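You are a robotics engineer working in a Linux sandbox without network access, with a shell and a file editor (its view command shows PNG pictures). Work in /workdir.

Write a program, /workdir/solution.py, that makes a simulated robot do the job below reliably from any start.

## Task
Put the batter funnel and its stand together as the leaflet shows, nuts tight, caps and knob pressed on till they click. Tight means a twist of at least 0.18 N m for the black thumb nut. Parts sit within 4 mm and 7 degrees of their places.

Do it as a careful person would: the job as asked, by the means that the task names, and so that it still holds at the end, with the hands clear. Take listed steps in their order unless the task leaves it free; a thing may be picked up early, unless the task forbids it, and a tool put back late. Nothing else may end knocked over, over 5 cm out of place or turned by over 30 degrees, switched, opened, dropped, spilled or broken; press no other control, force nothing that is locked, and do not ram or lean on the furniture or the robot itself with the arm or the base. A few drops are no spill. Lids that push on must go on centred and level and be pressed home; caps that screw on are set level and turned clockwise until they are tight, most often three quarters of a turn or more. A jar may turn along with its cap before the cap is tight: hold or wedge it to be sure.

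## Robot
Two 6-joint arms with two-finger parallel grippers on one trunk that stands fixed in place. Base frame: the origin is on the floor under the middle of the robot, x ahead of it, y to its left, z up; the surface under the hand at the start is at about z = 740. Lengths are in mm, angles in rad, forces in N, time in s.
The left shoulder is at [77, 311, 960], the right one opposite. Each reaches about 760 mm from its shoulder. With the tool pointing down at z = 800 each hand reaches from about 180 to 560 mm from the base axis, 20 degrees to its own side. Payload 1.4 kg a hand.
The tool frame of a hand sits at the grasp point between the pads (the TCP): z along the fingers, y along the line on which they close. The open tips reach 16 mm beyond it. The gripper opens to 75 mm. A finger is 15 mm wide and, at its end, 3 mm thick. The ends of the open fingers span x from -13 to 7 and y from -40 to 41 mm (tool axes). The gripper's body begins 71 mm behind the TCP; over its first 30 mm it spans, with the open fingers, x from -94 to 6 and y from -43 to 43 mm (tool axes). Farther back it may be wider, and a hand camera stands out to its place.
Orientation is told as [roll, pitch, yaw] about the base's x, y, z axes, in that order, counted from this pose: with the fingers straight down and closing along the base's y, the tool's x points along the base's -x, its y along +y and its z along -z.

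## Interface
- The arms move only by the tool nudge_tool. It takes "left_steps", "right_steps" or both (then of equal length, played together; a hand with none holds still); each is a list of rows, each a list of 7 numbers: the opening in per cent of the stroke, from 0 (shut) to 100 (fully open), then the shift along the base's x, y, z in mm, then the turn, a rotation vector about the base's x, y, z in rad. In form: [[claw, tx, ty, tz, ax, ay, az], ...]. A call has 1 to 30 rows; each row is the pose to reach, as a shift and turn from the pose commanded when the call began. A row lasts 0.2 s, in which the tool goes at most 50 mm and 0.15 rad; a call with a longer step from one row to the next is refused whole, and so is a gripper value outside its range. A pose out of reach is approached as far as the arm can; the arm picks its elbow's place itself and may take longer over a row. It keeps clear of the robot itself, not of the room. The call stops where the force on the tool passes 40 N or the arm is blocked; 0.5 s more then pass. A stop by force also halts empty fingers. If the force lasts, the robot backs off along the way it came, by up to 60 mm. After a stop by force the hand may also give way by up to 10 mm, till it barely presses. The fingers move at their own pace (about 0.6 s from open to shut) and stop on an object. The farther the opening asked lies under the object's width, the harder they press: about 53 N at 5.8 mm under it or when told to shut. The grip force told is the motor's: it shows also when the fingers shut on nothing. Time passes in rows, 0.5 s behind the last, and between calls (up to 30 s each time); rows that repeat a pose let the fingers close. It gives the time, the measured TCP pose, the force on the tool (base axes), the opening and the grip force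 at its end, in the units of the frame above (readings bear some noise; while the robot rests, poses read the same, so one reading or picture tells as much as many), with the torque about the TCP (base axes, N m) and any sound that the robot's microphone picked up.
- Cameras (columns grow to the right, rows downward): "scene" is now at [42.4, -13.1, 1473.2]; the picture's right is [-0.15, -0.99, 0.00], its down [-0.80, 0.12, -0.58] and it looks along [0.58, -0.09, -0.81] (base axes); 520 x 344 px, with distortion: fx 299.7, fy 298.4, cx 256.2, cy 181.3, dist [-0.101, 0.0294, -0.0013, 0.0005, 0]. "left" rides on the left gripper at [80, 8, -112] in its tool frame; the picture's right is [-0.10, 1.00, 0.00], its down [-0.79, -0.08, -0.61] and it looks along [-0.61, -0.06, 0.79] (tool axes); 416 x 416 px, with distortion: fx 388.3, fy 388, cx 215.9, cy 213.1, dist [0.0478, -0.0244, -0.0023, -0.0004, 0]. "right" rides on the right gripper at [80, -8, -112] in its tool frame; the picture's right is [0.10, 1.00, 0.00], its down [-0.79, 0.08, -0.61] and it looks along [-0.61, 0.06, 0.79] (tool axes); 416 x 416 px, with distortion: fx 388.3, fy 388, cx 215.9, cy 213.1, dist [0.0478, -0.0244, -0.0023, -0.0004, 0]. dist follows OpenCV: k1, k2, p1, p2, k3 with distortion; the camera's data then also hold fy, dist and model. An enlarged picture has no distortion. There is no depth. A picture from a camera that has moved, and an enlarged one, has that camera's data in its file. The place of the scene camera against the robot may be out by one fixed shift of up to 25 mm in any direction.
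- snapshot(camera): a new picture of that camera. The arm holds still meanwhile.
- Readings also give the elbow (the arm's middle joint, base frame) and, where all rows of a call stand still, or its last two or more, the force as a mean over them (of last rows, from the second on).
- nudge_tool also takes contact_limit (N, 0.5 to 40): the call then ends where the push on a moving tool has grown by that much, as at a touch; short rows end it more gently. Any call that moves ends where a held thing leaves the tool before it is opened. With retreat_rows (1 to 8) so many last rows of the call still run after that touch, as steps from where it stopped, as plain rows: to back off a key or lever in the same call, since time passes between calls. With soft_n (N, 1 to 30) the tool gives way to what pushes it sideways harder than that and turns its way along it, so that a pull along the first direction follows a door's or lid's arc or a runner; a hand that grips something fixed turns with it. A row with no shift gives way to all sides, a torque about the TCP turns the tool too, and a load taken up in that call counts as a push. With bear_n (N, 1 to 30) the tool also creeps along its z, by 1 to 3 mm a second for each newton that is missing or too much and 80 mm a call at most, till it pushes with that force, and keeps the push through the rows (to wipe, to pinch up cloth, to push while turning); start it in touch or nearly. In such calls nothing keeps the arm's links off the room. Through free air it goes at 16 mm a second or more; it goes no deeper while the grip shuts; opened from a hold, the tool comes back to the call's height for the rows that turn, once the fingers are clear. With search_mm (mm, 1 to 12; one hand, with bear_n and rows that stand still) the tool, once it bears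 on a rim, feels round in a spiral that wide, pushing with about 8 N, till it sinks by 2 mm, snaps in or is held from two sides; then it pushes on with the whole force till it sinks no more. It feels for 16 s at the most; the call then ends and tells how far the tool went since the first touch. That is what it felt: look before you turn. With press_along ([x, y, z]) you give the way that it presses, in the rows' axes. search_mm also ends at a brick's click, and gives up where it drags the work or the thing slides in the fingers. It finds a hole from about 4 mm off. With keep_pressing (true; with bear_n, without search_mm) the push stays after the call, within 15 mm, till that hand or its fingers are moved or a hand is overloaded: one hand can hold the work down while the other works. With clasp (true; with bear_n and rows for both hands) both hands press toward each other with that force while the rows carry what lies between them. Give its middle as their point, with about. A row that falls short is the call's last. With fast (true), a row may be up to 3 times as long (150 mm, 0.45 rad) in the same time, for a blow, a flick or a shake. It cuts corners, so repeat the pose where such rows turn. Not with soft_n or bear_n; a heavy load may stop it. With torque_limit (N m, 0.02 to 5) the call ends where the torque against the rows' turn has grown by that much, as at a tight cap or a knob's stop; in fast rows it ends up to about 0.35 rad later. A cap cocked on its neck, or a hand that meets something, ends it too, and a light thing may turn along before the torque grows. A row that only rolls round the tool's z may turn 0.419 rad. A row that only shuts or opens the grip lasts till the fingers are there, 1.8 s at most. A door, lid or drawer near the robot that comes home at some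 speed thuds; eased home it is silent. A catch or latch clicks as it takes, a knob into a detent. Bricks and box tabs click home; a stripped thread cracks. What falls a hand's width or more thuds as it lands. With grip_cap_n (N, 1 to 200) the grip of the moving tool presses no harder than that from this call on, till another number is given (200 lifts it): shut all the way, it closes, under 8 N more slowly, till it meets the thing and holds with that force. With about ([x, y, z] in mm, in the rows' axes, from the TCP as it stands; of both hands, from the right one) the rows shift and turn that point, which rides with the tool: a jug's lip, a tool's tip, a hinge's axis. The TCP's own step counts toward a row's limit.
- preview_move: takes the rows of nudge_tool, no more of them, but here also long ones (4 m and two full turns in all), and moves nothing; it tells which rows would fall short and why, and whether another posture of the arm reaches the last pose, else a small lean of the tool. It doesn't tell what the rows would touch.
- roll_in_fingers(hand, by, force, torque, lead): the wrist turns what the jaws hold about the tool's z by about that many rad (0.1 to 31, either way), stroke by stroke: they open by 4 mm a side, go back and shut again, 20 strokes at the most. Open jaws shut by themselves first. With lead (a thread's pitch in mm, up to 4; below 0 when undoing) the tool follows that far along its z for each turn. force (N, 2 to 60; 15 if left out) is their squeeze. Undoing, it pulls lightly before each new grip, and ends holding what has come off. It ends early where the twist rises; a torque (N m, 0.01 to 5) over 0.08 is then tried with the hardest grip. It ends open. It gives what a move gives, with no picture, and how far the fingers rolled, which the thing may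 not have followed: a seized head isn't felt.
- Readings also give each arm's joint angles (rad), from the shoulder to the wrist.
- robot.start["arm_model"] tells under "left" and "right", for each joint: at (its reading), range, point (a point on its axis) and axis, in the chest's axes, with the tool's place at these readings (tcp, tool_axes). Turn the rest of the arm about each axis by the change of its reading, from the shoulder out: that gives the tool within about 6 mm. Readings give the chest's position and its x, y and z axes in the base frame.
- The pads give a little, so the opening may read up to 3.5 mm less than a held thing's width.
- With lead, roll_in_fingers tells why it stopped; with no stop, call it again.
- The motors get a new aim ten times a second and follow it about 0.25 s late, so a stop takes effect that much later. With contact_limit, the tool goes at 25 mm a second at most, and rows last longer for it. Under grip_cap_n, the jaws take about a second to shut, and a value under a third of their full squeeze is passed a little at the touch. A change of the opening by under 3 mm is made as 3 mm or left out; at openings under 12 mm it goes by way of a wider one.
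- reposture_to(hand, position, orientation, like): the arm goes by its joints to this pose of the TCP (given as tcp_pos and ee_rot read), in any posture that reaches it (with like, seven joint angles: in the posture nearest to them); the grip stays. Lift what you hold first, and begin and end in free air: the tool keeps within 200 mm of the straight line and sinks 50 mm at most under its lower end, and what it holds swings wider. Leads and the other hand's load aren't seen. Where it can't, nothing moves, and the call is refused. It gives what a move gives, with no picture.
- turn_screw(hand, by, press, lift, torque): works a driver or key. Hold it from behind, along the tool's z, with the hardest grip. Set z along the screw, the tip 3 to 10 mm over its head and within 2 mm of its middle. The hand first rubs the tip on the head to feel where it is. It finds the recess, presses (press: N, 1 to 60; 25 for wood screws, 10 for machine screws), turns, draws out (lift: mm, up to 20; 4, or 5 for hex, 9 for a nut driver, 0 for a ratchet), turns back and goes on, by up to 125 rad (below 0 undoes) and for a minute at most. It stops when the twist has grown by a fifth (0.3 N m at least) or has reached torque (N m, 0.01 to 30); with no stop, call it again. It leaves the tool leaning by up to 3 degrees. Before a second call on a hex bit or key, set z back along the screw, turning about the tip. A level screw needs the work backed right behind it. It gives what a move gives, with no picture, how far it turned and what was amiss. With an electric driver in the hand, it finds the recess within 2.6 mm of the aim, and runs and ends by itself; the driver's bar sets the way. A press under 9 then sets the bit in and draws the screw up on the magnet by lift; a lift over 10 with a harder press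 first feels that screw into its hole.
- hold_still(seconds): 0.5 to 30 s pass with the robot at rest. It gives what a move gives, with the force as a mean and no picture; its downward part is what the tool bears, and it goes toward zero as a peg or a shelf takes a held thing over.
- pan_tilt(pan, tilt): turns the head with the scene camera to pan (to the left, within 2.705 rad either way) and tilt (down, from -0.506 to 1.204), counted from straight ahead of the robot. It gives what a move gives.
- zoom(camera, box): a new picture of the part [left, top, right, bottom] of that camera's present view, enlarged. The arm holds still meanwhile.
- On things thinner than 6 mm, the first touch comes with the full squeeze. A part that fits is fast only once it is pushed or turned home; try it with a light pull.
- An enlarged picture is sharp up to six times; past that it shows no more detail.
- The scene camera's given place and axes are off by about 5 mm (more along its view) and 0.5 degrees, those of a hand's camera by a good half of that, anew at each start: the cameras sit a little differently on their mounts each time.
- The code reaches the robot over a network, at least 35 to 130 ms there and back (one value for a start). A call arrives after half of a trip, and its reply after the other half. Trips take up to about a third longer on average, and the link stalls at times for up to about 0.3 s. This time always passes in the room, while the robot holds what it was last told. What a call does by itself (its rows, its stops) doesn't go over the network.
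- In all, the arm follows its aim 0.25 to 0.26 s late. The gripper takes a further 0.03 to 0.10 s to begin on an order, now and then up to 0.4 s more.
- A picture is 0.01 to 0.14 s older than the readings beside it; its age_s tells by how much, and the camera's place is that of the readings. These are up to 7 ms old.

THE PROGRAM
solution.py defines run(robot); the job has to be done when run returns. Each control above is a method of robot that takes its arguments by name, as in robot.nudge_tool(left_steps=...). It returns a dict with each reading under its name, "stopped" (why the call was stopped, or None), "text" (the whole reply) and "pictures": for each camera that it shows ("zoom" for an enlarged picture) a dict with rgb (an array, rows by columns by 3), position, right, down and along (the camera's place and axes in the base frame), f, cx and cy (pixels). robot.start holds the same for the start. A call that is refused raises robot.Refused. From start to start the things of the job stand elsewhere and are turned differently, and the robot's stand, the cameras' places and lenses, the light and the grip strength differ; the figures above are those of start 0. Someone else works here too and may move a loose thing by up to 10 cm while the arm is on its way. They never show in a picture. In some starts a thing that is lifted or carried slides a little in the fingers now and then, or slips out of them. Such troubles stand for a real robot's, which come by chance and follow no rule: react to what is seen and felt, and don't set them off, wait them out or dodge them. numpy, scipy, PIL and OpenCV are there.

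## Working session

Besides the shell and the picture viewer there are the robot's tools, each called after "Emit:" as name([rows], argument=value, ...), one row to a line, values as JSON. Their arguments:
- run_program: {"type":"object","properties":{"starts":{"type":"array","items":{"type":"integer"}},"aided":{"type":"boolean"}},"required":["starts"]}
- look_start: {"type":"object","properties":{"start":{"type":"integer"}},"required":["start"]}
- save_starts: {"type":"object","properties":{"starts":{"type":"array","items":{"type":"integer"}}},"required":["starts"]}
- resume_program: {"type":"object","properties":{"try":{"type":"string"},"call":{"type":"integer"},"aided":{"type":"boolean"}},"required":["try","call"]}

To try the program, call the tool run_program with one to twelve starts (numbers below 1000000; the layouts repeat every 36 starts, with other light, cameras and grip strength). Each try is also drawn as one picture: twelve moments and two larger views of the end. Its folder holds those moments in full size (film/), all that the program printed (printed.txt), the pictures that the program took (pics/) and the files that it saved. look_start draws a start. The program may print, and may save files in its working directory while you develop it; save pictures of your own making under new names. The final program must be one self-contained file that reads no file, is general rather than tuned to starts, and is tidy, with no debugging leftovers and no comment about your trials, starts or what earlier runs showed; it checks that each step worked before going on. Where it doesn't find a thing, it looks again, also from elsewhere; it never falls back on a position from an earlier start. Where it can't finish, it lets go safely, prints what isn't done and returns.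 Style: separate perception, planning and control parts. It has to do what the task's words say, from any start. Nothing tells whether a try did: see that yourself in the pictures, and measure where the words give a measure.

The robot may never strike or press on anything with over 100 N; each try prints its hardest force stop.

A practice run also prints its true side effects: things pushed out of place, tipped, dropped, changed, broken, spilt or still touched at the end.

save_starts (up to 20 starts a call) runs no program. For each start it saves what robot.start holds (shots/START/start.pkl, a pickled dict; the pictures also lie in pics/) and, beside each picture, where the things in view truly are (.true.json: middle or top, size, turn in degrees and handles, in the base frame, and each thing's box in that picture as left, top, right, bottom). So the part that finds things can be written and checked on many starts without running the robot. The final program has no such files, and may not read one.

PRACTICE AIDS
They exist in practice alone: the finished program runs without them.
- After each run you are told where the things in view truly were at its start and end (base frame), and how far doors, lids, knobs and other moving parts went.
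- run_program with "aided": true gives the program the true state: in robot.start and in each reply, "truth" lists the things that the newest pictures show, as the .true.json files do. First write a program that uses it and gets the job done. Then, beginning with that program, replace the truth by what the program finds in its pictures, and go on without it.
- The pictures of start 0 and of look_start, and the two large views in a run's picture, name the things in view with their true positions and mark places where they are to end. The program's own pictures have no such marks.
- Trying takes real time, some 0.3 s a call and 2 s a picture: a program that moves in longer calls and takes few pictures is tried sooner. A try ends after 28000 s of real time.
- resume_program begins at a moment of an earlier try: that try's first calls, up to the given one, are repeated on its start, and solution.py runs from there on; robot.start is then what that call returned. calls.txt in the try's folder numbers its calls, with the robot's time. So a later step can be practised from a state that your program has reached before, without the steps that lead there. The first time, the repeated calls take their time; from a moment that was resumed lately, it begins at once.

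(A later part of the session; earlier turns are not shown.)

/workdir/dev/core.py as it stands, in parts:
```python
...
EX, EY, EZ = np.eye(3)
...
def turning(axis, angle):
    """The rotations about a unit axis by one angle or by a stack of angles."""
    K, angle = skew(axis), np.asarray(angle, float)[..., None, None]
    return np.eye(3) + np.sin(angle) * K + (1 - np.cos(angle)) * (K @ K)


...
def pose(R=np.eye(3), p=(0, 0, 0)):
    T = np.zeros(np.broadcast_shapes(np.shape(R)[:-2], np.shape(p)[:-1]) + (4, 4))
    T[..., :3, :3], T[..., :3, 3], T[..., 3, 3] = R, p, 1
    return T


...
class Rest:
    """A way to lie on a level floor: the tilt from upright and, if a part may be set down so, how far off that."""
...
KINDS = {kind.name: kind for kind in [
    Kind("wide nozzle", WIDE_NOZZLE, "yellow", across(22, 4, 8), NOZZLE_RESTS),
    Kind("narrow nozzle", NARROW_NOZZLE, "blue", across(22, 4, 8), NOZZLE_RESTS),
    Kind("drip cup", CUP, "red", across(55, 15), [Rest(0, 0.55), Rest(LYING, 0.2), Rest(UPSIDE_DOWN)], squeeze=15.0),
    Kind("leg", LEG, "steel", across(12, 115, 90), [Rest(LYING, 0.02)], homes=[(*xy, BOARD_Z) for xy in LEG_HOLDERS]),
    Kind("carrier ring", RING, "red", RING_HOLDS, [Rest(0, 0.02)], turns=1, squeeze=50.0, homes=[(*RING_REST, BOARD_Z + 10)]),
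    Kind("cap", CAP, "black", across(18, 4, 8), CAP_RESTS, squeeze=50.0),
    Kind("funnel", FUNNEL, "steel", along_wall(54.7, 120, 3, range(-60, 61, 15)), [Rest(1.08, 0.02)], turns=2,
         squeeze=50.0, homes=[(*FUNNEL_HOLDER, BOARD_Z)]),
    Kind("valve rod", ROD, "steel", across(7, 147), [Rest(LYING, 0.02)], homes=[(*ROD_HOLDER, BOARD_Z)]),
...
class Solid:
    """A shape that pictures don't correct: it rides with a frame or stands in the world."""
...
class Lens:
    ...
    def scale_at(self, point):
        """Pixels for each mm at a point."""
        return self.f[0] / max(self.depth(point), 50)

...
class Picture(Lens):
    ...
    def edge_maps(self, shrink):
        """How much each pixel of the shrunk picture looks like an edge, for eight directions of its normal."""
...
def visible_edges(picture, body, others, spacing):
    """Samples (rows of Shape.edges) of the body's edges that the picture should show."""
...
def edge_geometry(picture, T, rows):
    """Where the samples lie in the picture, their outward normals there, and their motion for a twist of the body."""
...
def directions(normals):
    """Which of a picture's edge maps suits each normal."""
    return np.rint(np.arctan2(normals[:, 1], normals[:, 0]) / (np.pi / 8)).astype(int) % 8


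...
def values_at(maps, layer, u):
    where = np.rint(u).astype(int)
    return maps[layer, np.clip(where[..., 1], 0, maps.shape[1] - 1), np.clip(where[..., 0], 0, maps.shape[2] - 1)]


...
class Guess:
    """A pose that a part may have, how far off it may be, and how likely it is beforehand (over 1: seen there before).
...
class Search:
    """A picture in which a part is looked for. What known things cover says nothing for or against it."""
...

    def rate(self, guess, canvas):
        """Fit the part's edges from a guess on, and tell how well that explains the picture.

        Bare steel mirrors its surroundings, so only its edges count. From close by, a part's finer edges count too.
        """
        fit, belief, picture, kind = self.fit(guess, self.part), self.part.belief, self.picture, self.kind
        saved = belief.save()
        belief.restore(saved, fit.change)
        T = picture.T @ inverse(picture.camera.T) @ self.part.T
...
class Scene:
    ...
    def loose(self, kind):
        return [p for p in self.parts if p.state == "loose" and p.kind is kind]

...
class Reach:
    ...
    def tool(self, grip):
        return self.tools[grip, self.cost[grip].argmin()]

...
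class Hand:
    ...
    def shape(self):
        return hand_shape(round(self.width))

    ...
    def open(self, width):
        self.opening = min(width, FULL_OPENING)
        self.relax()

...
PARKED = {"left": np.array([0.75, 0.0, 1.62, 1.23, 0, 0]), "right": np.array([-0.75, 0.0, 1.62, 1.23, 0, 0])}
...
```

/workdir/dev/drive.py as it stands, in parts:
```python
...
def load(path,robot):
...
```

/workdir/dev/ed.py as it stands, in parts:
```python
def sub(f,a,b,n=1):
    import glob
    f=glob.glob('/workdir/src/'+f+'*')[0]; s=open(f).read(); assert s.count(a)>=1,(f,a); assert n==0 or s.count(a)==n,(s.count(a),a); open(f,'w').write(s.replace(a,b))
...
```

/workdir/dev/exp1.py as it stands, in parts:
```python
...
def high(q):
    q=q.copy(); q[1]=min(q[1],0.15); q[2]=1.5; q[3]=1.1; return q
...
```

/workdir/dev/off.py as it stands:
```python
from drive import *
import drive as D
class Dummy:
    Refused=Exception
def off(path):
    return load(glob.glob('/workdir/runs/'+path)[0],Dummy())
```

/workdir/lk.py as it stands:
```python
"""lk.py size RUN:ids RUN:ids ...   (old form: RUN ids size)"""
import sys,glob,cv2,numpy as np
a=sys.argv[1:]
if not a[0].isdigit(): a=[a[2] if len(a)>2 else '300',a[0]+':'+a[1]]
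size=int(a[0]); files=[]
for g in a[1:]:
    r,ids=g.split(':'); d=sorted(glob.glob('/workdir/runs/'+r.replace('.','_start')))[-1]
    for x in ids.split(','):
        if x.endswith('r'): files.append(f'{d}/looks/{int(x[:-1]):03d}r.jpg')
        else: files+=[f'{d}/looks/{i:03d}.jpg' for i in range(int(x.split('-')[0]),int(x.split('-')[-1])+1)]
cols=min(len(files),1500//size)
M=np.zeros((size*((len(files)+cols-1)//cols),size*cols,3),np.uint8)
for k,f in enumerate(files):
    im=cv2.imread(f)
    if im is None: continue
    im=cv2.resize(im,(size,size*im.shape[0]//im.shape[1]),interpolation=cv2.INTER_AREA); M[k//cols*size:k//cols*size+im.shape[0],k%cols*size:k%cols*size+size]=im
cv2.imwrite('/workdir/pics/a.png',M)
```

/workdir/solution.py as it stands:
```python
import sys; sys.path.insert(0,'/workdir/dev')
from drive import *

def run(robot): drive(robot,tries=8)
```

```bash
cd /workdir && awk '/===== funnel/{f=1} f' runs/048_start28/log.txt | grep -v -E "steer|CHECK" | head -70 | cut -c1-150; echo; grep -v -E "steer|CHECK" runs/048_start26/log.txt | cut -c1-130 | grep -v " no " | tail -32
```

```text
[657 802s] ===== funnel
[658 802s] look 301 head 0.89 s0.4 PLATE:0.89/461/0.1 BOARD:1.00/14/0.0
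[659 802s] look 302 head 0.65 s1.0 funnel:0.65/178/0.8
[660 802s] look 303 head 1.00 s0.1 valve rod:1.00/18/0.0
[661 802s] look 304 head 0.97 s0.4 bridge:0.97/47/0.1
[661 802s] plan funnel right 6.53 30.0 14.0 1.0 True [  95.  -331.   814.7] 0.0
[663 807s] ident 305 r funnel OK [  92.6 -333.7  815. ] [nel 1 e0.61 c0.25 g0.53 m0.6358]
[666 810s] look 306 r 0.49 s2.6 funnel:0.49/260/0.9
[669 813s] grip 3.5 59.8
[671 814s] look 307 r 0.57 s2.2 funnel:0.57/285/5.9
[676 829s] look 308 l 0.00 s0.0 PLATE:0.00/0/0.0
[677 829s] look 309 r 0.73 s1.6 funnel:0.68/279/0.6 carrier ring:0.92/76/1.4
[678 829s] look 310 l 0.77 s2.1 funnel:0.61/332/2.5 carrier ring:0.94/304/2.3
[681 832s] look 311 r 0.68 s1.1 funnel:0.63/283/0.5 carrier ring:0.91/70/0.4
[682 832s] look 312 l 0.62 s3.7 funnel:0.57/218/1.6 carrier ring:0.97/34/0.4
[688 838s] entered [ 0.4  0.7 33.2  0. ]
[690 840s] jolt 0.41 0.65
[690 840s] look 313 r 0.72 s1.3 funnel:0.65/240/4.0 carrier ring:0.80/217/1.1
[691 840s] look 314 l 0.70 s5.1 funnel:0.66/116/1.2 carrier ring:0.77/66/2.3
[691 840s] down [ 0.8  1.8 10.8  0.1] [0.7, 0.4, 3.7]
[693 842s] look 315 r 0.65 s3.7 funnel:0.50/231/3.6 carrier ring:0.80/227/1.2
[694 842s] look 316 l 0.72 s2.4 funnel:0.66/116/0.8 carrier ring:0.81/64/0.7
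[694 842s] down [ 0.6  1.5 11.3  0. ] [2.6, 0.9, 2.8]
[696 844s] look 317 r 0.70 s4.1 funnel:0.56/220/4.2 carrier ring:0.84/215/0.4
[697 844s] look 318 l 0.74 s3.1 funnel:0.71/117/1.4 carrier ring:0.80/68/1.1
[697 844s] down [ 0.5  1.3 10.4  0. ] [2.2, 0.1, 3.8]
[702 848s] look 319 r 0.64 s4.1 funnel:0.53/263/0.5 carrier ring:0.87/123/2.6
[703 848s] look 320 l 0.51 s3.7 funnel:0.53/229/1.5 carrier ring:0.47/72/1.3
[709 854s] entered [ 1.5  0.5 35.3  0. ]
[711 856s] look 321 r 0.69 s3.0 funnel:0.56/232/1.1 carrier ring:0.84/192/1.3
[712 856s] look 322 l 0.75 s4.1 funnel:0.76/126/1.0 carrier ring:0.74/68/1.9
[712 856s] down [ 1.6  2.2 15.   0. ] [0.0, -1.6, 6.1]
[714 858s] look 323 r 0.75 s4.7 funnel:0.63/227/2.4 carrier ring:0.88/204/1.2
[715 858s] look 324 l 0.76 s2.4 funnel:0.76/122/0.7 carrier ring:0.75/68/1.0
[715 858s] down [ 1.7  1.9 14.6  0. ] [-0.5, -1.9, 8.5]
[717 860s] look 325 r 0.76 s3.0 funnel:0.65/224/1.8 carrier ring:0.88/220/0.4
[718 860s] look 326 l 0.73 s2.2 funnel:0.71/120/0.6 carrier ring:0.76/68/0.9
[718 860s] down [ 2.1  1.9 14.4  0. ] [-1.6, -3.3, 10.2]
[723 864s] look 327 r 0.58 s4.5 funnel:0.43/258/1.2 carrier ring:0.88/129/2.7
[724 864s] jolt 0.4 0.7
[724 864s] look 328 l 0.63 s2.1 funnel:0.70/186/2.4 carrier ring:0.39/49/0.7
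[730 870s] entered [ 1.7  0.9 36.6  0. ]
[732 872s] look 329 r 0.73 s3.3 funnel:0.61/236/2.2 carrier ring:0.87/199/1.8
[733 872s] jolt 0.68 0.85
[733 872s] look 330 l 0.80 s1.7 funnel:0.85/127/2.5 carrier ring:0.71/64/0.6
[733 872s] down [ 1.4  2.7 17.7  0.1] [0.3, -1.6, 6.5]
[735 875s] look 331 r 0.73 s2.2 funnel:0.63/238/1.8 carrier ring:0.84/233/0.6
[736 875s] look 332 l 0.74 s3.7 funnel:0.71/122/1.4 carrier ring:0.79/60/1.2
[736 875s] down [ 1.8  2.9 16.   0. ] [-1.4, -4.1, 7.8]
[738 877s] look 333 r 0.74 s3.1 funnel:0.63/243/1.0 carrier ring:0.85/250/0.7
[739 877s] jolt 0.67 0.83
[739 877s] look 334 l 0.82 s2.0 funnel:0.83/123/3.0 carrier ring:0.80/51/0.8
[739 877s] down [ 1.1  3.  16.8  0.1] [-2.2, -4.5, 9.6]
[743 880s] jolt 0.47 0.57
[743 880s] look 335 r 0.57 s3.7 funnel:0.57/269/5.2 carrier ring:0.55/154/2.4
[744 880s] look 336 l 0.63 s2.8 funnel:0.69/184/1.8 carrier ring:0.40/50/0.5
[750 886s] entered [-2.5  1.4 32.9  0. ]
[752 888s] look 337 r 0.74 s3.4 funnel:0.67/237/0.7 carrier ring:0.81/261/2.3
[753 888s] look 338 l 0.70 s1.7 funnel:0.66/119/0.6 carrier ring:0.81/44/0.4
[753 888s] down [ 0.6  1.8 14.1  0. ] [-2.0, 0.0, 8.1]
[755 890s] look 339 r 0.78 s2.3 funnel:0.68/240/1.6 carrier ring:0.87/278/0.5
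[756 890s] look 340 l 0.70 s2.3 funnel:0.66/116/0.7 carrier ring:0.78/44/0.8
[756 890s] down [ 1.2  1.9 13.7  0. ] [-3.1, -0.7, 9.4]
[758 892s] jolt 0.3 0.56
[758 892s] look 341 r 0.73 s2.8 funnel:0.56/240/5.9 carrier ring:0.87/289/2.1
[759 892s] jolt 0.55 0.83
[759 892s] look 342 l 0.83 s1.5 funnel:0.83/122/6.0 carrier ring:0.82/41/0.6
[759 892s] down [ 1.8  0.2 14.5  0.1] [-3.5, -3.2, 9.0]
[763 896s] jolt 0.46 0.63
[763 896s] look 343 r 0.76 s2.9 funnel:0.63/196/5.2 carrier ring:0.92/156/1.6

[7 8s] look 3 head 0.80 s2.5 PLATE:0.80/239/18.4 BOARD:0.80/219/18.4
[8 8s] look 4 head 0.84 s6.9 PLATE:0.84/834/4.8 BOARD:0.00/0/3.3
[9 8s] look 5 head 0.88 s1.8 PLATE:0.86/683/0.4 BOARD:0.99/136/0.4
[10 8s] ident 6 head leg OK [126.3 269.6 827.5] [leg 0 e0.95 c1.00 g0.85 m0.9498]
[11 8s] ident 7 head leg OK [126.2 327.6 827.5] [leg 0 e0.98 c1.00 g0.82 m0.9783]
[12 8s] ident 8 head leg OK [126.2 385.8 827.6] [leg 0 e0.94 c0.95 g0.82 m0.935]
[13 8s] ident 9 head carrier ring OK [-21.  310.3 785.3] [ing 0 e0.89 c0.91 g0.46 m2.115e+04]
[16 8s] ident 12 head valve rod OK [ 116.  -155.8  832.2] [rod 0 e0.98 c1.00 g0.84 m0.9848]
[37 8s] ident 18 head bridge OK [ -44.7 -310.6  764.8] [dge 1 e0.86 c0.70 g0.49 m2.17e+04]
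[38 8s] ident 19 head drip cup OK [-20.1 176.9 762.9] [cup 2 e0.85 c0.95 g2.45 m1.097e+04] [cup 180 e1.00 c0.95 g1.80 m7937]
[40 8s] ident 21 head knob OK [ -46.9 -182.5  763. ] [nob 0 e0.93 c0.97 g3.24 m3357] [nob 89 e0.74 c0.96 g3.04 m2917]
[41 8s] ident 22 head wide nozzle OK [-205.6 -102.5  750. ] [zle 112 e0.86 c0.89 g3.57 m2578] [zle 89 e0.65 c0.85 g2.77 m1905]
[43 8s] ident 24 head narrow nozzle OK [  36.8 -207.9  763.1] [zle 0 e0.85 c0.80 g3.95 m2905] [zle 90 e0.59 c0.79 g3.30 m2219]
[45 8s] ident 26 head - no
[46 8s] ident 27 head cap OK [-176.5   34.7  748.9] [cap 90 e0.85 c0.60 g5.68 m2389] [cap 1 e0.55 c0.69 g5.13 m2174]
[47 8s] ident 28 head thumb nut OK [-153.2 -413.6  759. ] [nut 0 e0.70 c0.69 g3.23 m2863] [nut 179 e0.49 c0.66 g2.64 m2145]
[48 8s] ident 29 head cap OK [-193.3  218.1  746.8] [cap 180 e0.80 c0.90 g3.78 m1693] [cap 90 e0.61 c0.93 g3.48 m1520]
[49 8s] ident 30 head cap OK [ 92.1 188.  758.8] [cap 0 e1.00 c0.94 g4.69 m2284] [cap 90 e0.95 c0.93 g4.25 m1967]
[50 8s] ident 31 head thumb nut OK [-115.1 -270.5  759.1] [nut 0 e0.79 c0.86 g3.02 m2837] [nut 180 e0.45 c0.85 g2.66 m2256]
[51 8s] ident 32 head spring OK [-136.6 -231.   764.9] [ing 1 e0.64 c0.77 g1.22 m1145] [ing 90 e0.56 c0.70 g1.08 m943.5]
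[53 81s] look 33 l 0.82 s1.9 PLATE:0.82/483/29.2
[53 81s] Traceback (most recent call last):
  File "/workdir/dev/drive.py", line 85, in drive
    job=STATE['job']=Job(robot); job.prepare(); log('MISSING',[p.kind.name for p in job.scene.parts if p.state=='missing']); check
                                 ~~~~~~~~~~~^^
  File "/workdir/dev/core.py", line 2407, in prepare
    self.calibrate(hand)
    ~~~~~~~~~~~~~~^^^^^^
  File "/workdir/dev/core.py", line 2432, in calibrate
    raise Trouble(f"the {hand.side} camera doesn't find the plate")
core.Trouble: the left camera doesn't find the plate
```

```bash
cd /workdir && python3 lk.py 370 048.27:11,278,282,287 048.28:11,305,310,314
```

```text
(no output)
```

View /workdir/pics/a.png

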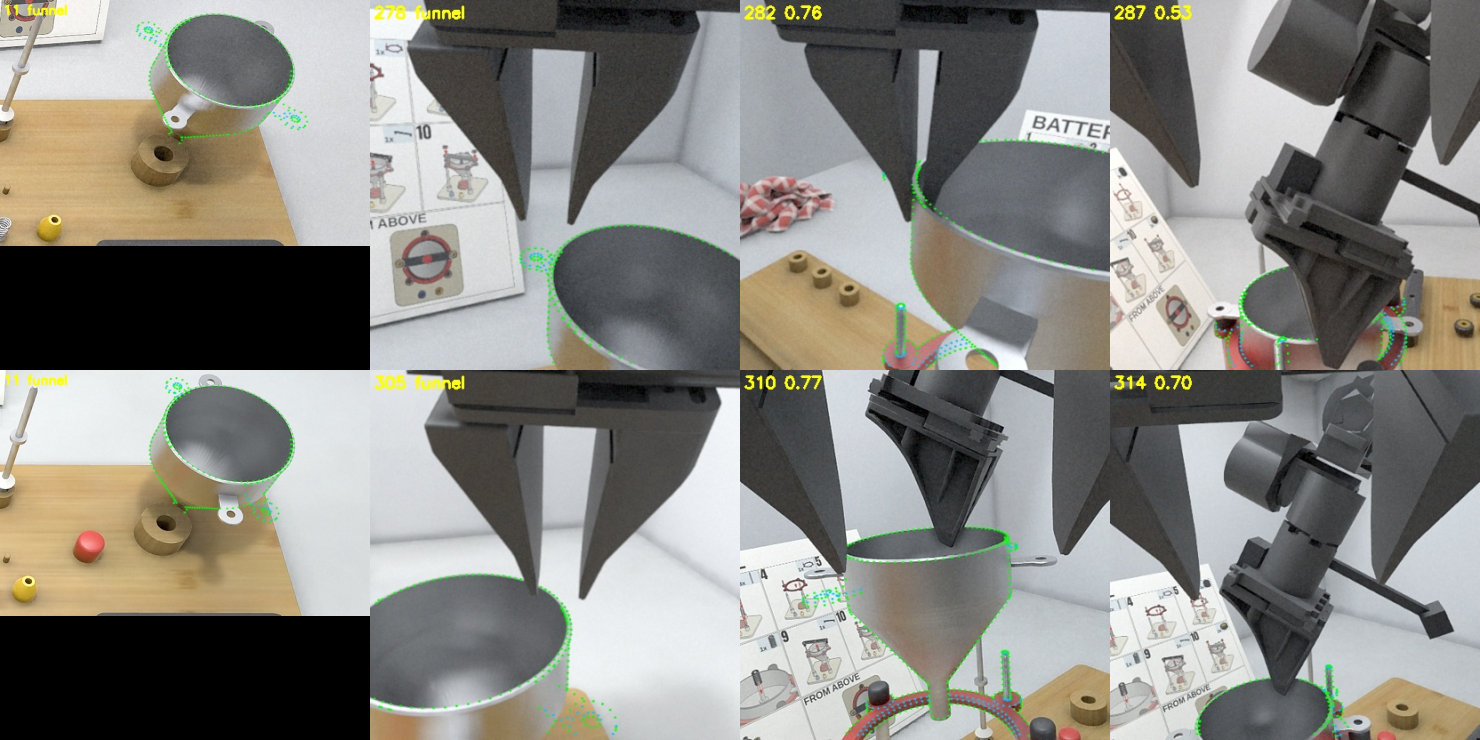

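```bash
cd /workdir && cat src/e_matching.py; cat src/d_belief.py | sed -n 1,120p
```

```text
# ======================================================================================
# Perception: fitting the edges of known shapes to a picture
# ======================================================================================


class Lens:
    """How a camera, in the place where it is believed to be, maps the world to pixels."""

    def __init__(self, data, camera):
        self.camera, self.T = camera, camera.T
        self.size = np.array(np.shape(data["rgb"])[1::-1])
        self.f = np.array([data["f"], data.get("fy", data["f"])])
        self.centre = np.array([data["cx"], data["cy"]])
        self.dist = np.array(data.get("dist", np.zeros(5)), float)

    def depth(self, X):
        return (np.asarray(X, float) - self.T[:3, 3]) @ self.T[:3, 2]

    def project(self, X):
        P = (np.asarray(X, float) - self.T[:3, 3]) @ self.T[:3, :3]
        x, y = np.moveaxis(P[..., :2] / np.maximum(P[..., 2:], 1.0), -1, 0)
        if self.dist.any():
            k1, k2, p1, p2, k3 = self.dist
            r = np.minimum(x * x + y * y, 2.0)
            gain = 1 + r * (k1 + r * (k2 + r * k3))
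            x, y = (x * gain + 2 * p1 * x * y + p2 * (r + 2 * x * x), y * gain + p1 * (r + 2 * y * y) + 2 * p2 * x * y)
        return np.stack([x, y], -1) * self.f + self.centre

    def inside(self, X, border=3):
        u = self.project(X)
        return (self.depth(X) > 20) & (u > border).all(-1) & (u < self.size - 1 - border).all(-1)

    def rays(self, u):
        lens = np.array([[self.f[0], 0, self.centre[0]], [0, self.f[1], self.centre[1]], [0, 0, 1]])
        flat = cv2.undistortPoints(np.asarray(u, float).reshape(-1, 1, 2), lens, self.dist)[:, 0]
        return unit(np.c_[flat, np.ones(len(flat))] @ self.T[:3, :3].T)

    def scale_at(self, point):
        """Pixels for each mm at a point."""
        return self.f[0] / max(self.depth(point), 50)

    def on_level(self, u, z):
        rays = self.rays(u)
        return self.T[:3, 3] + rays * ((z - self.T[2, 3]) / rays[:, 2])[:, None]


class Picture(Lens):
    def __init__(self, data, camera):
        super().__init__(data, camera)
        self.rgb = np.asarray(data["rgb"])
        self.tones = (np.sqrt(self.rgb / np.float32(np.percentile(self.rgb, 98) + 20)) * 200).astype(np.float32)
        self.smooth = cv2.GaussianBlur(self.tones, (0, 0), 0.8)
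        self._maps = {}

    def edge_maps(self, shrink):
        """How much each pixel of the shrunk picture looks like an edge, for eight directions of its normal."""
        if shrink not in self._maps:
            small = cv2.resize(self.smooth, None, fx=1 / shrink, fy=1 / shrink, interpolation=cv2.INTER_AREA)
            gx, gy = cv2.Sobel(small, cv2.CV_32F, 1, 0) / 8, cv2.Sobel(small, cv2.CV_32F, 0, 1) / 8
            xx, xy, yy = (gx * gx).sum(2), (gx * gy).sum(2), (gy * gy).sum(2)
            maps = []
            for a in np.arange(8, dtype=np.float32) * np.float32(np.pi / 8):
                across = np.maximum(np.cos(a) ** 2 * xx + np.sin(2 * a) * xy + np.sin(a) ** 2 * yy, 0)
                edge = np.maximum(np.sqrt(across) - 1.5 * np.sqrt(np.maximum(xx + yy - across, 0)), 0)
                maps.append(cv2.GaussianBlur(edge / (edge + 6), (0, 0), 0.9))
            self._maps[shrink] = np.array(maps)
        return self._maps[shrink]

    def nearest_edges(self, u, normals, reach):
        """The offset of the likeliest edge along each normal, and a weight that is zero where there is none."""
        offsets = np.arange(-reach - 1.5, reach + 1.6, 0.5)
        profile = 0
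        for aside in (-1.3, 0.0, 1.3):
            line = (u + aside * normals[:, ::-1] * [-1, 1])[:, None] + offsets[:, None] * normals[:, None]
            profile = profile + cv2.remap(self.smooth, line.astype(np.float32), None, cv2.INTER_CUBIC,
                                          borderMode=cv2.BORDER_REPLICATE) / 3
        slope = np.linalg.norm(profile[:, 4:] - profile[:, :-4], axis=2) / 2
        before, here, after = slope[:, :-2], slope[:, 1:-1], slope[:, 2:]
        offsets = offsets[3:-3]
        strength = np.where((here >= before) & (here > after) & (here > 1.5), here / (here + 6), 0)
        pick = np.arange(len(u)), (strength * np.exp(-0.5 * (offsets / (0.6 * reach)) ** 2)).argmax(1)
        fine = 0.25 * (before - after)[pick] / np.minimum((before - 2 * here + after)[pick], -1e-6)
        return offsets[pick[1]] + np.clip(fine, -0.5, 0.5), strength[pick]

    def steps_across(self, u, normals, width):
        """How much the tones step across edges of this width (pixels), beyond the smooth shading round them."""
        line = u[:, None] + width * np.array([-1.5, -0.5, 0.5, 1.5])[:, None] * normals[:, None]
        tones = cv2.remap(cv2.GaussianBlur(self.tones, (0, 0), max(width / 4, 0.8)), np.float32(line), None, cv2.INTER_LINEAR,
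                          borderMode=cv2.BORDER_REPLICATE)
        return np.linalg.norm([0.5, -1.5, 1.5, -0.5] @ tones, axis=1)


def unhidden(X, eye, bodies):
    """Which of the world points X are hidden from the eye by none of the bodies."""
    seen = np.ones(len(X), bool)
    if len(X):
        low, high = np.minimum(X.min(0), eye), np.maximum(X.max(0), eye)
        for body in bodies:
            corners = apply(body.T, body.shape.corners)
            if (corners.max(0) > low).all() and (corners.min(0) < high).all():
                back = inverse(body.T)
                seen[seen] = ~body.shape.blocks(apply(back, X[seen]), apply(back, eye))
    return seen


def visible_edges(picture, body, others, spacing):
    """Samples (rows of Shape.edges) of the body's edges that the picture should show."""
    T, eye = body.T, picture.T[:3, 3]
    own_eye = apply(inverse(T), eye)
    rows = body.shape.edges(own_eye, spacing * np.linalg.norm(own_eye - body.shape.middle) / picture.f[0])
    rows = rows[picture.inside(apply(T, rows[:, :3]))]
    blockers = [body] + [b for b in others if b is not body]
    return rows[unhidden(apply(T, rows[:, :3] + 0.25 * rows[:, 6:9]), eye, blockers)]


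def edge_geometry(picture, T, rows):
    """Where the samples lie in the picture, their outward normals there, and their motion for a twist of the body."""
    X = apply(T, rows[:, :3])
    u = picture.project(X)
    by_shift = np.stack([(picture.project(X + 0.01 * axis) - u) / 0.01 for axis in T[:3, :3].T], -1)
    tangent = unit(np.einsum("nij,nj->ni", by_shift, rows[:, 3:6]))
    normals = tangent[:, ::-1] * [-1, 1]
    normals *= np.where(np.einsum("ni,nij,nj->n", normals, by_shift, rows[:, 6:9]) < 0, -1, 1)[:, None]
    return u, normals, np.concatenate([by_shift, np.cross(rows[:, None, :3], by_shift)], 2)


def directions(normals):
    """Which of a picture's edge maps suits each normal."""
    return np.rint(np.arctan2(normals[:, 1], normals[:, 0]) / (np.pi / 8)).astype(int) % 8


def search_offset(picture, u, normals, motion):
    """Among the errors x ~ N(0, 1) that move the samples u by motion @ x, the one that suits the picture best."""
    _, size, axes = np.linalg.svd(motion.reshape(-1, motion.shape[2]) / np.sqrt(len(u)), full_matrices=False)
    axes, size = axes[size > 0.7], size[size > 0.7]
    if len(size) == 0:
        return np.zeros(motion.shape[2])
    keep = np.linspace(0, len(u) - 1, min(len(u), 240)).astype(int)
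    u, flat = u[keep], (motion[keep] @ axes.T).reshape(-1, len(size)).T
    direction, rng = directions(normals[keep]), np.random.default_rng(0)
    shrink = int(np.clip(2 ** np.round(np.log2(size[0] / 5)), 1, 8))
    x = 1.3 * rng.standard_normal((int(np.clip(60 * np.prod(1 + size[:3] / (2 * shrink)), 300, 5000)), len(size)))
    x[0] = 0
    for shrink in [s for s in (8, 8, 4, 4, 2, 2, 1, 1, 1) if s <= shrink]:
        maps = picture.edge_maps(shrink)
        where = np.rint((u + (x @ flat).reshape(len(x), -1, 2) + 0.5) / shrink - 0.5).astype(int)
        score = maps[direction, np.clip(where[..., 1], 0, maps.shape[1] - 1),
                     np.clip(where[..., 0], 0, maps.shape[2] - 1)].mean(1)
        best = x[np.argsort(-score * np.exp(-0.012 * (x * x).sum(1)))[:40]]
        jitter = np.minimum(0.7 * shrink / size, 0.5) * rng.standard_normal((600, len(size)))
        x = np.vstack([best, np.repeat(best, 15, 0) + jitter])
    return best[0] @ axes


def edge_hits(offsets, strength, scale):
    return (np.abs(offsets) < 0.9 + 0.12 * scale) * np.minimum(strength / 0.33, 1)


@dataclass
class Match:
    """A fit of bodies to a picture: the share of their edges that was found, the length of those that should show,
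    and what the fit would do to the belief.
    """

    score: float = 0.0
    length: float = 0.0
    surprise: float = 0.0
    belief: Belief = None
    change: np.ndarray = None
    shrinkage: np.ndarray = None
    hits: dict = field(default_factory=dict)

    def score_of(self, body):
        hits = self.hits.get(body, ())
        return np.mean(hits) if len(hits) >= 12 else 0.0

    def accept(self, least=0.45):
        good = self.score >= least and sum(map(len, self.hits.values())) >= 12
        if good:
            self.belief.restore(self.belief.save(), self.change)
            self.belief.P -= (self.shrinkage + self.shrinkage.T) / 2
        return good


def shape_doubt(picture, body, rows):
    """The covariance of the twist that small errors of a shape can feign: mostly a shift along the line of sight."""
    sight = rows[:, :3].mean(0) - apply(inverse(body.T), picture.T[:3, 3])
    extent = rows[:, :3].std(0).max() + 1
    along = np.r_[sight * 0.12 / extent, 0, 0, 0]
    A = adjoint(pose(p=rows[:, :3].mean(0)))
    return A @ spread(0.07, 0.0003 + 0.06 / extent) @ A.T + np.outer(along, along)


def edge_information(G, offsets, weights, outline, scale, doubt):
    """The normal equations of one body's edges, allowing for outlines that seem a little too wide or narrow."""
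    J = np.c_[G, outline]
    H, b = J.T @ (J * weights[:, None]), J.T @ (weights * offsets)
    own = H[6, 6] + 1 / (0.3 ** 2 + (0.06 * scale) ** 2)
    H, b = H[:6, :6] - np.outer(H[:6, 6], H[6, :6]) / own, b[:6] - H[:6, 6] * b[6] / own
    damping = np.linalg.inv(np.eye(6) + H @ doubt)
    return damping @ H, damping @ b


def match(picture, bodies, others=()):
    """Fit the bodies' edges to the picture, within what the belief allows. The belief stays as it is."""
    belief, camera = picture.camera.belief, picture.camera
    picture.T, saved = camera.T, belief.save()
    blockers = list(bodies) + [b for b in others if b not in bodies]
    seen = [(b, visible_edges(picture, b, blockers, 6)) for b in bodies]
    seen = [(b, rows) for b, rows in seen if len(rows) >= 4]
    if not seen:
        return Match()
    bodies = [b for b, _ in seen]
    Z = np.vstack([b.relative_to(camera) for b in bodies])
    units = np.tile([1, 1, 1, 100, 100, 100], len(bodies))
    variance, axes = np.linalg.eigh(Z @ belief.P @ Z.T * np.outer(units, units))
    axes, sigma = axes[:, variance > 1e-6], np.sqrt(variance[variance > 1e-6])
    twists = (axes * sigma / units[:, None]).reshape(len(bodies), 6, -1)
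    gain = belief.P @ Z.T @ (units[:, None] * axes / sigma)

    parts = [edge_geometry(picture, b.T, rows) for b, rows in seen]
    x = search_offset(picture, np.vstack([p[0] for p in parts]), np.vstack([p[1] for p in parts]),
                      np.vstack([p[2] @ B for p, B in zip(parts, twists)]))
    for turn, reach in enumerate((5, 4, 3, 2.5, 2.5)):
        belief.restore(saved, gain @ x)
        picture.T = camera.T
        if turn in (0, 2):
            samples = [visible_edges(picture, b, blockers, 4) for b in bodies]
        found = []
        for body, rows, B in zip(bodies, samples, twists):
            if len(rows):
                u, normals, motion = edge_geometry(picture, body.T, rows)
                scale = picture.scale_at(apply(body.T, body.shape.middle))
                found.append((np.einsum("ni,nij->nj", normals, motion), *picture.nearest_edges(u, normals, reach),
                              rows[:, 9], scale, shape_doubt(picture, body, rows), B, body))
        start = x
        for _ in range(3):
            H, b = np.eye(len(x)), np.zeros(len(x))
            for G, offsets, strength, outline, scale, doubt, B, _ in found:
                weights = 2 * strength / (1 + ((offsets - G @ B @ (x - start)) / (0.25 * reach)) ** 2)
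                A, pull = edge_information(G, offsets, weights, outline, scale, doubt)
                H += B.T @ A @ B
                b += B.T @ (pull + A @ B @ start)
            x = np.linalg.solve(H, b)
    belief.restore(saved)
    picture.T = camera.T
    if not found:
        return Match()
    hits = {body: edge_hits(offsets - G @ B @ (x - start), strength, scale)
            for G, offsets, strength, _, scale, _, B, body in found}
    every = np.concatenate(list(hits.values()))
    return Match(every.mean(), 4 * len(every) / scale, float(np.sqrt(x @ x)), belief, gain @ x,
                 gain @ (np.eye(len(x)) - np.linalg.inv(H)) @ gain.T, hits)
# ======================================================================================
# Perception: what is believed about arms, cameras and parts (one Kalman filter)
# ======================================================================================


class Belief:
    """The estimates of all quantities that pictures can correct, with their joint covariance."""

    def __init__(self):
        self.P = np.zeros((0, 0))
        self.members = []

    def enlist(self, member, covariance):
        start = len(self.P)
        self.P = np.pad(self.P, (0, len(covariance)))
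        self.P[start:, start:] = covariance
        self.members.append(member)
        return slice(start, len(self.P))

    def save(self):
        return [m.value for m in self.members]

    def restore(self, saved, change=None):
        for member, value in zip(self.members, saved):
            member.value = value if change is None else member.changed(value, change[member.at])

    def redefine(self, at, rows, noise):
        """Make the errors at this place a linear function of all present errors, plus noise."""
        cross = rows @ self.P
        own = cross @ rows.T + noise
        self.P[at, :], self.P[:, at] = cross, cross.T
        self.P[at, at] = own


class Frame:
    """A pose relative to a parent frame (or the world), corrected by a twist in its own axes."""

    def __init__(self, belief, value, covariance, parent=None):
        self.belief, self.value, self.parent = belief, value, parent
        self.at = belief.enlist(self, covariance)

    @staticmethod
    def changed(value, twist):
        return value @ small_pose(twist)

    @property
    def T(self):
        return self.value if self.parent is None else self.parent.T @ self.value

    def sensitivity(self):
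        """The frame's twist in the world for each error of the belief."""
        M = np.zeros((6, len(self.belief.P))) if self.parent is None else self.parent.sensitivity()
        M[:, self.at] += adjoint(self.T)
        return M

    def relative_to(self, other):
        """The twist of this frame against another, in its own axes, for each error of the belief."""
        M = self.sensitivity() if other is None else self.sensitivity() - other.sensitivity()
        return adjoint(inverse(self.T)) @ M

    def doubt(self, other, point=(0, 0, 0)):
        """The covariance of a point of this frame against another frame, in the world's axes."""
        Z = self.T[:3, :3] @ np.c_[np.eye(3), -skew(point)] @ self.relative_to(other)
        return Z @ self.belief.P @ Z.T

    def hand_over(self, parent, noise):
        """From now on the frame rides with another parent."""
        T = self.T
        self.belief.redefine(self.at, self.relative_to(parent), noise)
        self.parent, self.value = parent, T if parent is None else inverse(parent.T) @ T

    def reset(self, T, covariance, parent=None):
        self.belief.redefine(self.at, np.zeros((6, len(self.belief.P))), covariance)
        self.parent, self.value = parent, T if parent is None else inverse(parent.T) @ T

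    def loosen(self, noise):
        self.belief.P[self.at, self.at] += noise


class Body(Frame):
    def __init__(self, belief, shape, value, covariance, parent=None):
        super().__init__(belief, value, covariance, parent)
        self.shape = shape


class Solid:
    """A shape that pictures don't correct: it rides with a frame or stands in the world."""

    def __init__(self, shape, frame=None, at=np.eye(4)):
        self.shape, self.frame, self.at = shape, frame, at

    @property
    def T(self):
        return self.at if self.frame is None else self.frame.T


class ArmErrors:
    """Where the tool truly is for given motor angles.

    The errors are a shift and a tilt of the arm's foot, the joints' offsets, their give under the arm's
    weight, and a small rest that is renewed as the arm travels.
    """

    SHIFT, TILT, OFFSET, SAG, REST = slice(0, 3), slice(3, 6), slice(6, 12), slice(12, 18), slice(18, 24)
    REST_SPREAD = spread(0.5, 0.0015)

    def __init__(self, belief, base, foot, q):
        self.belief, self.base, self.foot, self.q = belief, base, foot, q
        self.value = np.zeros(24)
        sigma = np.r_[[12.0] * 3, [0.002] * 3, 0.012, 0.015, 0.02, 0.06, 0.04, 0.05,
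                      0, 0.002, 0.002, 0.01, 0.01, 0, np.sqrt(np.diag(self.REST_SPREAD))]
        self.at = belief.enlist(self, np.diag(sigma ** 2))
        self._memo = (None, None, None, None)

    @staticmethod
    def changed(value, change):
        return value + change

    def root(self):
        return self.base.T @ pose(rot(self.value[self.TILT]), self.foot + self.value[self.SHIFT])
```

```bash
cd /workdir && cat dev/ed.py && cat sol.sh && cat build.py && sed -n 10,16p runs/048_start27/calls.txt && ls runs/048_start27/pics | head -30 | tr '\n' ' ' && ls runs/048_start27/ck | head -3
```

```text
def sub(f,a,b,n=1):
    import glob
    f=glob.glob('/workdir/src/'+f+'*')[0]; s=open(f).read(); assert s.count(a)>=1,(f,a); assert n==0 or s.count(a)==n,(s.count(a),a); open(f,'w').write(s.replace(a,b))
def cut(f,start,end,new):
    import glob
    f=glob.glob('/workdir/src/'+f+'*')[0]; s=open(f).read(); a=s.index(start); b=s.index(end,a) if end else len(s); open(f,'w').write(s[:a]+new+s[b:])
#!/bin/bash
# sol.sh 'drive args' [import]
cat > /workdir/solution.py <<F
import sys; sys.path.insert(0,'/workdir/dev')
from drive import *
$2
def run(robot): drive(robot,$1)
F
python3 /workdir/build.py
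import glob,sys
src='\n\n'.join(open(f).read().rstrip('\n')+'\n' for f in sorted(glob.glob('/workdir/src/*.py')))
open('/workdir/dev/core.py','w').write('def trace(*a): pass\n'+src)
final=''.join(l for l in src.splitlines(True) if not l.rstrip().endswith('#DEV'))
compile(final,'final','exec')
open('/workdir/dev/final.py','w').write(final)
if 'final' in sys.argv: open('/workdir/solution.py','w').write(final)
print(len(final.splitlines()),'lines')
10 7.1 s zoom
11 7.4 s zoom
12 7.7 s zoom
13 8.0 s zoom
14 10.1 s zoom
15 10.9 s zoom
16 11.8 s zoom
000_left.json 000_left.png 000_right.json 000_right.png 000_scene.json 000_scene.png 002_left.json 002_left.png 005_right.json 005_right.png 007_scene.json 007_scene.png 008_scene.json 008_scene.png 009_zoom.json 009_zoom.png 010_zoom.json 010_zoom.png 011_zoom.json 011_zoom.png 012_zoom.json 012_zoom.png 013_zoom.json 013_zoom.png 014_zoom.json 014_zoom.png 015_zoom.json 015_zoom.png 016_zoom.json 016_zoom.png 0072_p.pkl
0077_0.pkl
0124_1.pkl
```

```bash
cd /workdir/dev && python3 - <<'E'
from ed import *
sub('b_','[Rest(1.08, 0.02)], turns=2,\n         squeeze=50.0,','[Rest(0, 0.02), Rest(1.08, 0.02)],\n         turns=2, squeeze=50.0,')
sub('f_','''    def rate(self, guess, canvas):''','''    def spin_worths(self, T, spins):
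        """For the part spun about its own axis by each of these angles: how much of its edges the picture shows."""
        picture, scale, blockers = self.picture, self.picture.scale_at(T[:3, 3]), self.scene.blockers()
        shrink, worths = int(np.clip(2 ** np.round(np.log2(scale)), 1, 8)), []
        for spun in T @ pose(turning(EZ, spins)):
            rows = visible_edges(picture, Solid(self.kind.shape, at=spun), blockers, 2 * scale)
            rows = rows[np.hypot(*rows[:, :2].T) > self.kind.shape.high[0] + 1]
            u, normals, _ = edge_geometry(picture, spun, rows)
            worths.append((values_at(picture.edge_maps(shrink), directions(normals), (u + 0.5) / shrink - 0.5) - 0.1).sum())
        return np.array(worths)

    def rate(self, guess, canvas):''')
E
python3 ../build.py; cat > t46.py <<'E'
from t15 import *
import json
np.set_printoptions(precision=2,suppress=True,linewidth=200)
def getpic(run,n,cam):
    f=glob.glob(f'/workdir/runs/{run}/pics/{n:03d}_*.json')[0]; d=json.load(open(f)); d['rgb']=cv2.imread(f[:-4]+'png')[...,::-1].copy(); return Picture(d,cam)
if __name__=='__main__':
  for run in ('048_start27','048_start28'):
    job=off(run+'/ck/*_p.pkl'); sc=job.scene; part=sc.loose(KINDS['funnel'])[0]; STATE['job']=job
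    for h in job.rig.hands: h.tool.q=PARKED[h.side]
    T=part.T; part.state='missing'
    S=Search(sc,job.rig,getpic(run,16,job.rig.head),part); spins=np.arange(-1.57,1.57,0.04)
    t=time.time(); w=S.spin_worths(T,spins); print(time.time()-t,w.round().astype(int))
    T2=T@pose(turning(EZ,spins[w.argmax()])); g=S.rate(Guess(T2,(1,1,.5),(.01,.01,.05)),None); print(g.notes,np.degrees(np.arctan2(*g.fitted[1::-1,0])))
E
python3 t46.py
```

```text
2991 lines
0.6527137756347656 [ 39   7   3  -4  -4  -2   3   0  -4  -5  -6  -6  -6  -5  -6  -6  -6  -7  -8  -8  -7  -6  -5  -5  -5  -5  -7  -7  -9  -5  -7 -10 -11 -12 -12 -12 -12 -12 -12 -12 -13 -12 -12 -13 -12 -12 -12 -12 -13
 -12 -13 -13 -12 -12 -12 -11 -10 -10 -10  -9  -8  -7  -7  -7  -6  -3   0  -6  -5  -6  -4  -5   0  -1  -3  -6  -3   1  15]
(np.float32(0.7504077), np.float32(0.47058824), np.float64(0.8484309857108145)) 45.82125944584864
0.6600556373596191 [ -6  -7  -8  -6  -9  -8  -7  -8  -7  -7  -8  -7  -5  -6  -5  -4  -3  -3  -4  -5  -7  -7  -4  -5  -6  -9  -4   0  17  45   2   3  -8  -6  -6   0  -3  -6  -9  -9 -11 -11 -12 -11  -9 -11 -12 -14 -13
 -14 -15 -15 -15 -15 -15 -15 -15 -15 -15 -15 -15 -15 -15 -15 -15 -15 -14 -14 -13 -13 -13 -13 -11  -8  -4  -3  -6  -7  -7]
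(np.float32(0.7087234), np.float32(0.5), np.float64(0.8876267930825665)) 84.2362946344248
```

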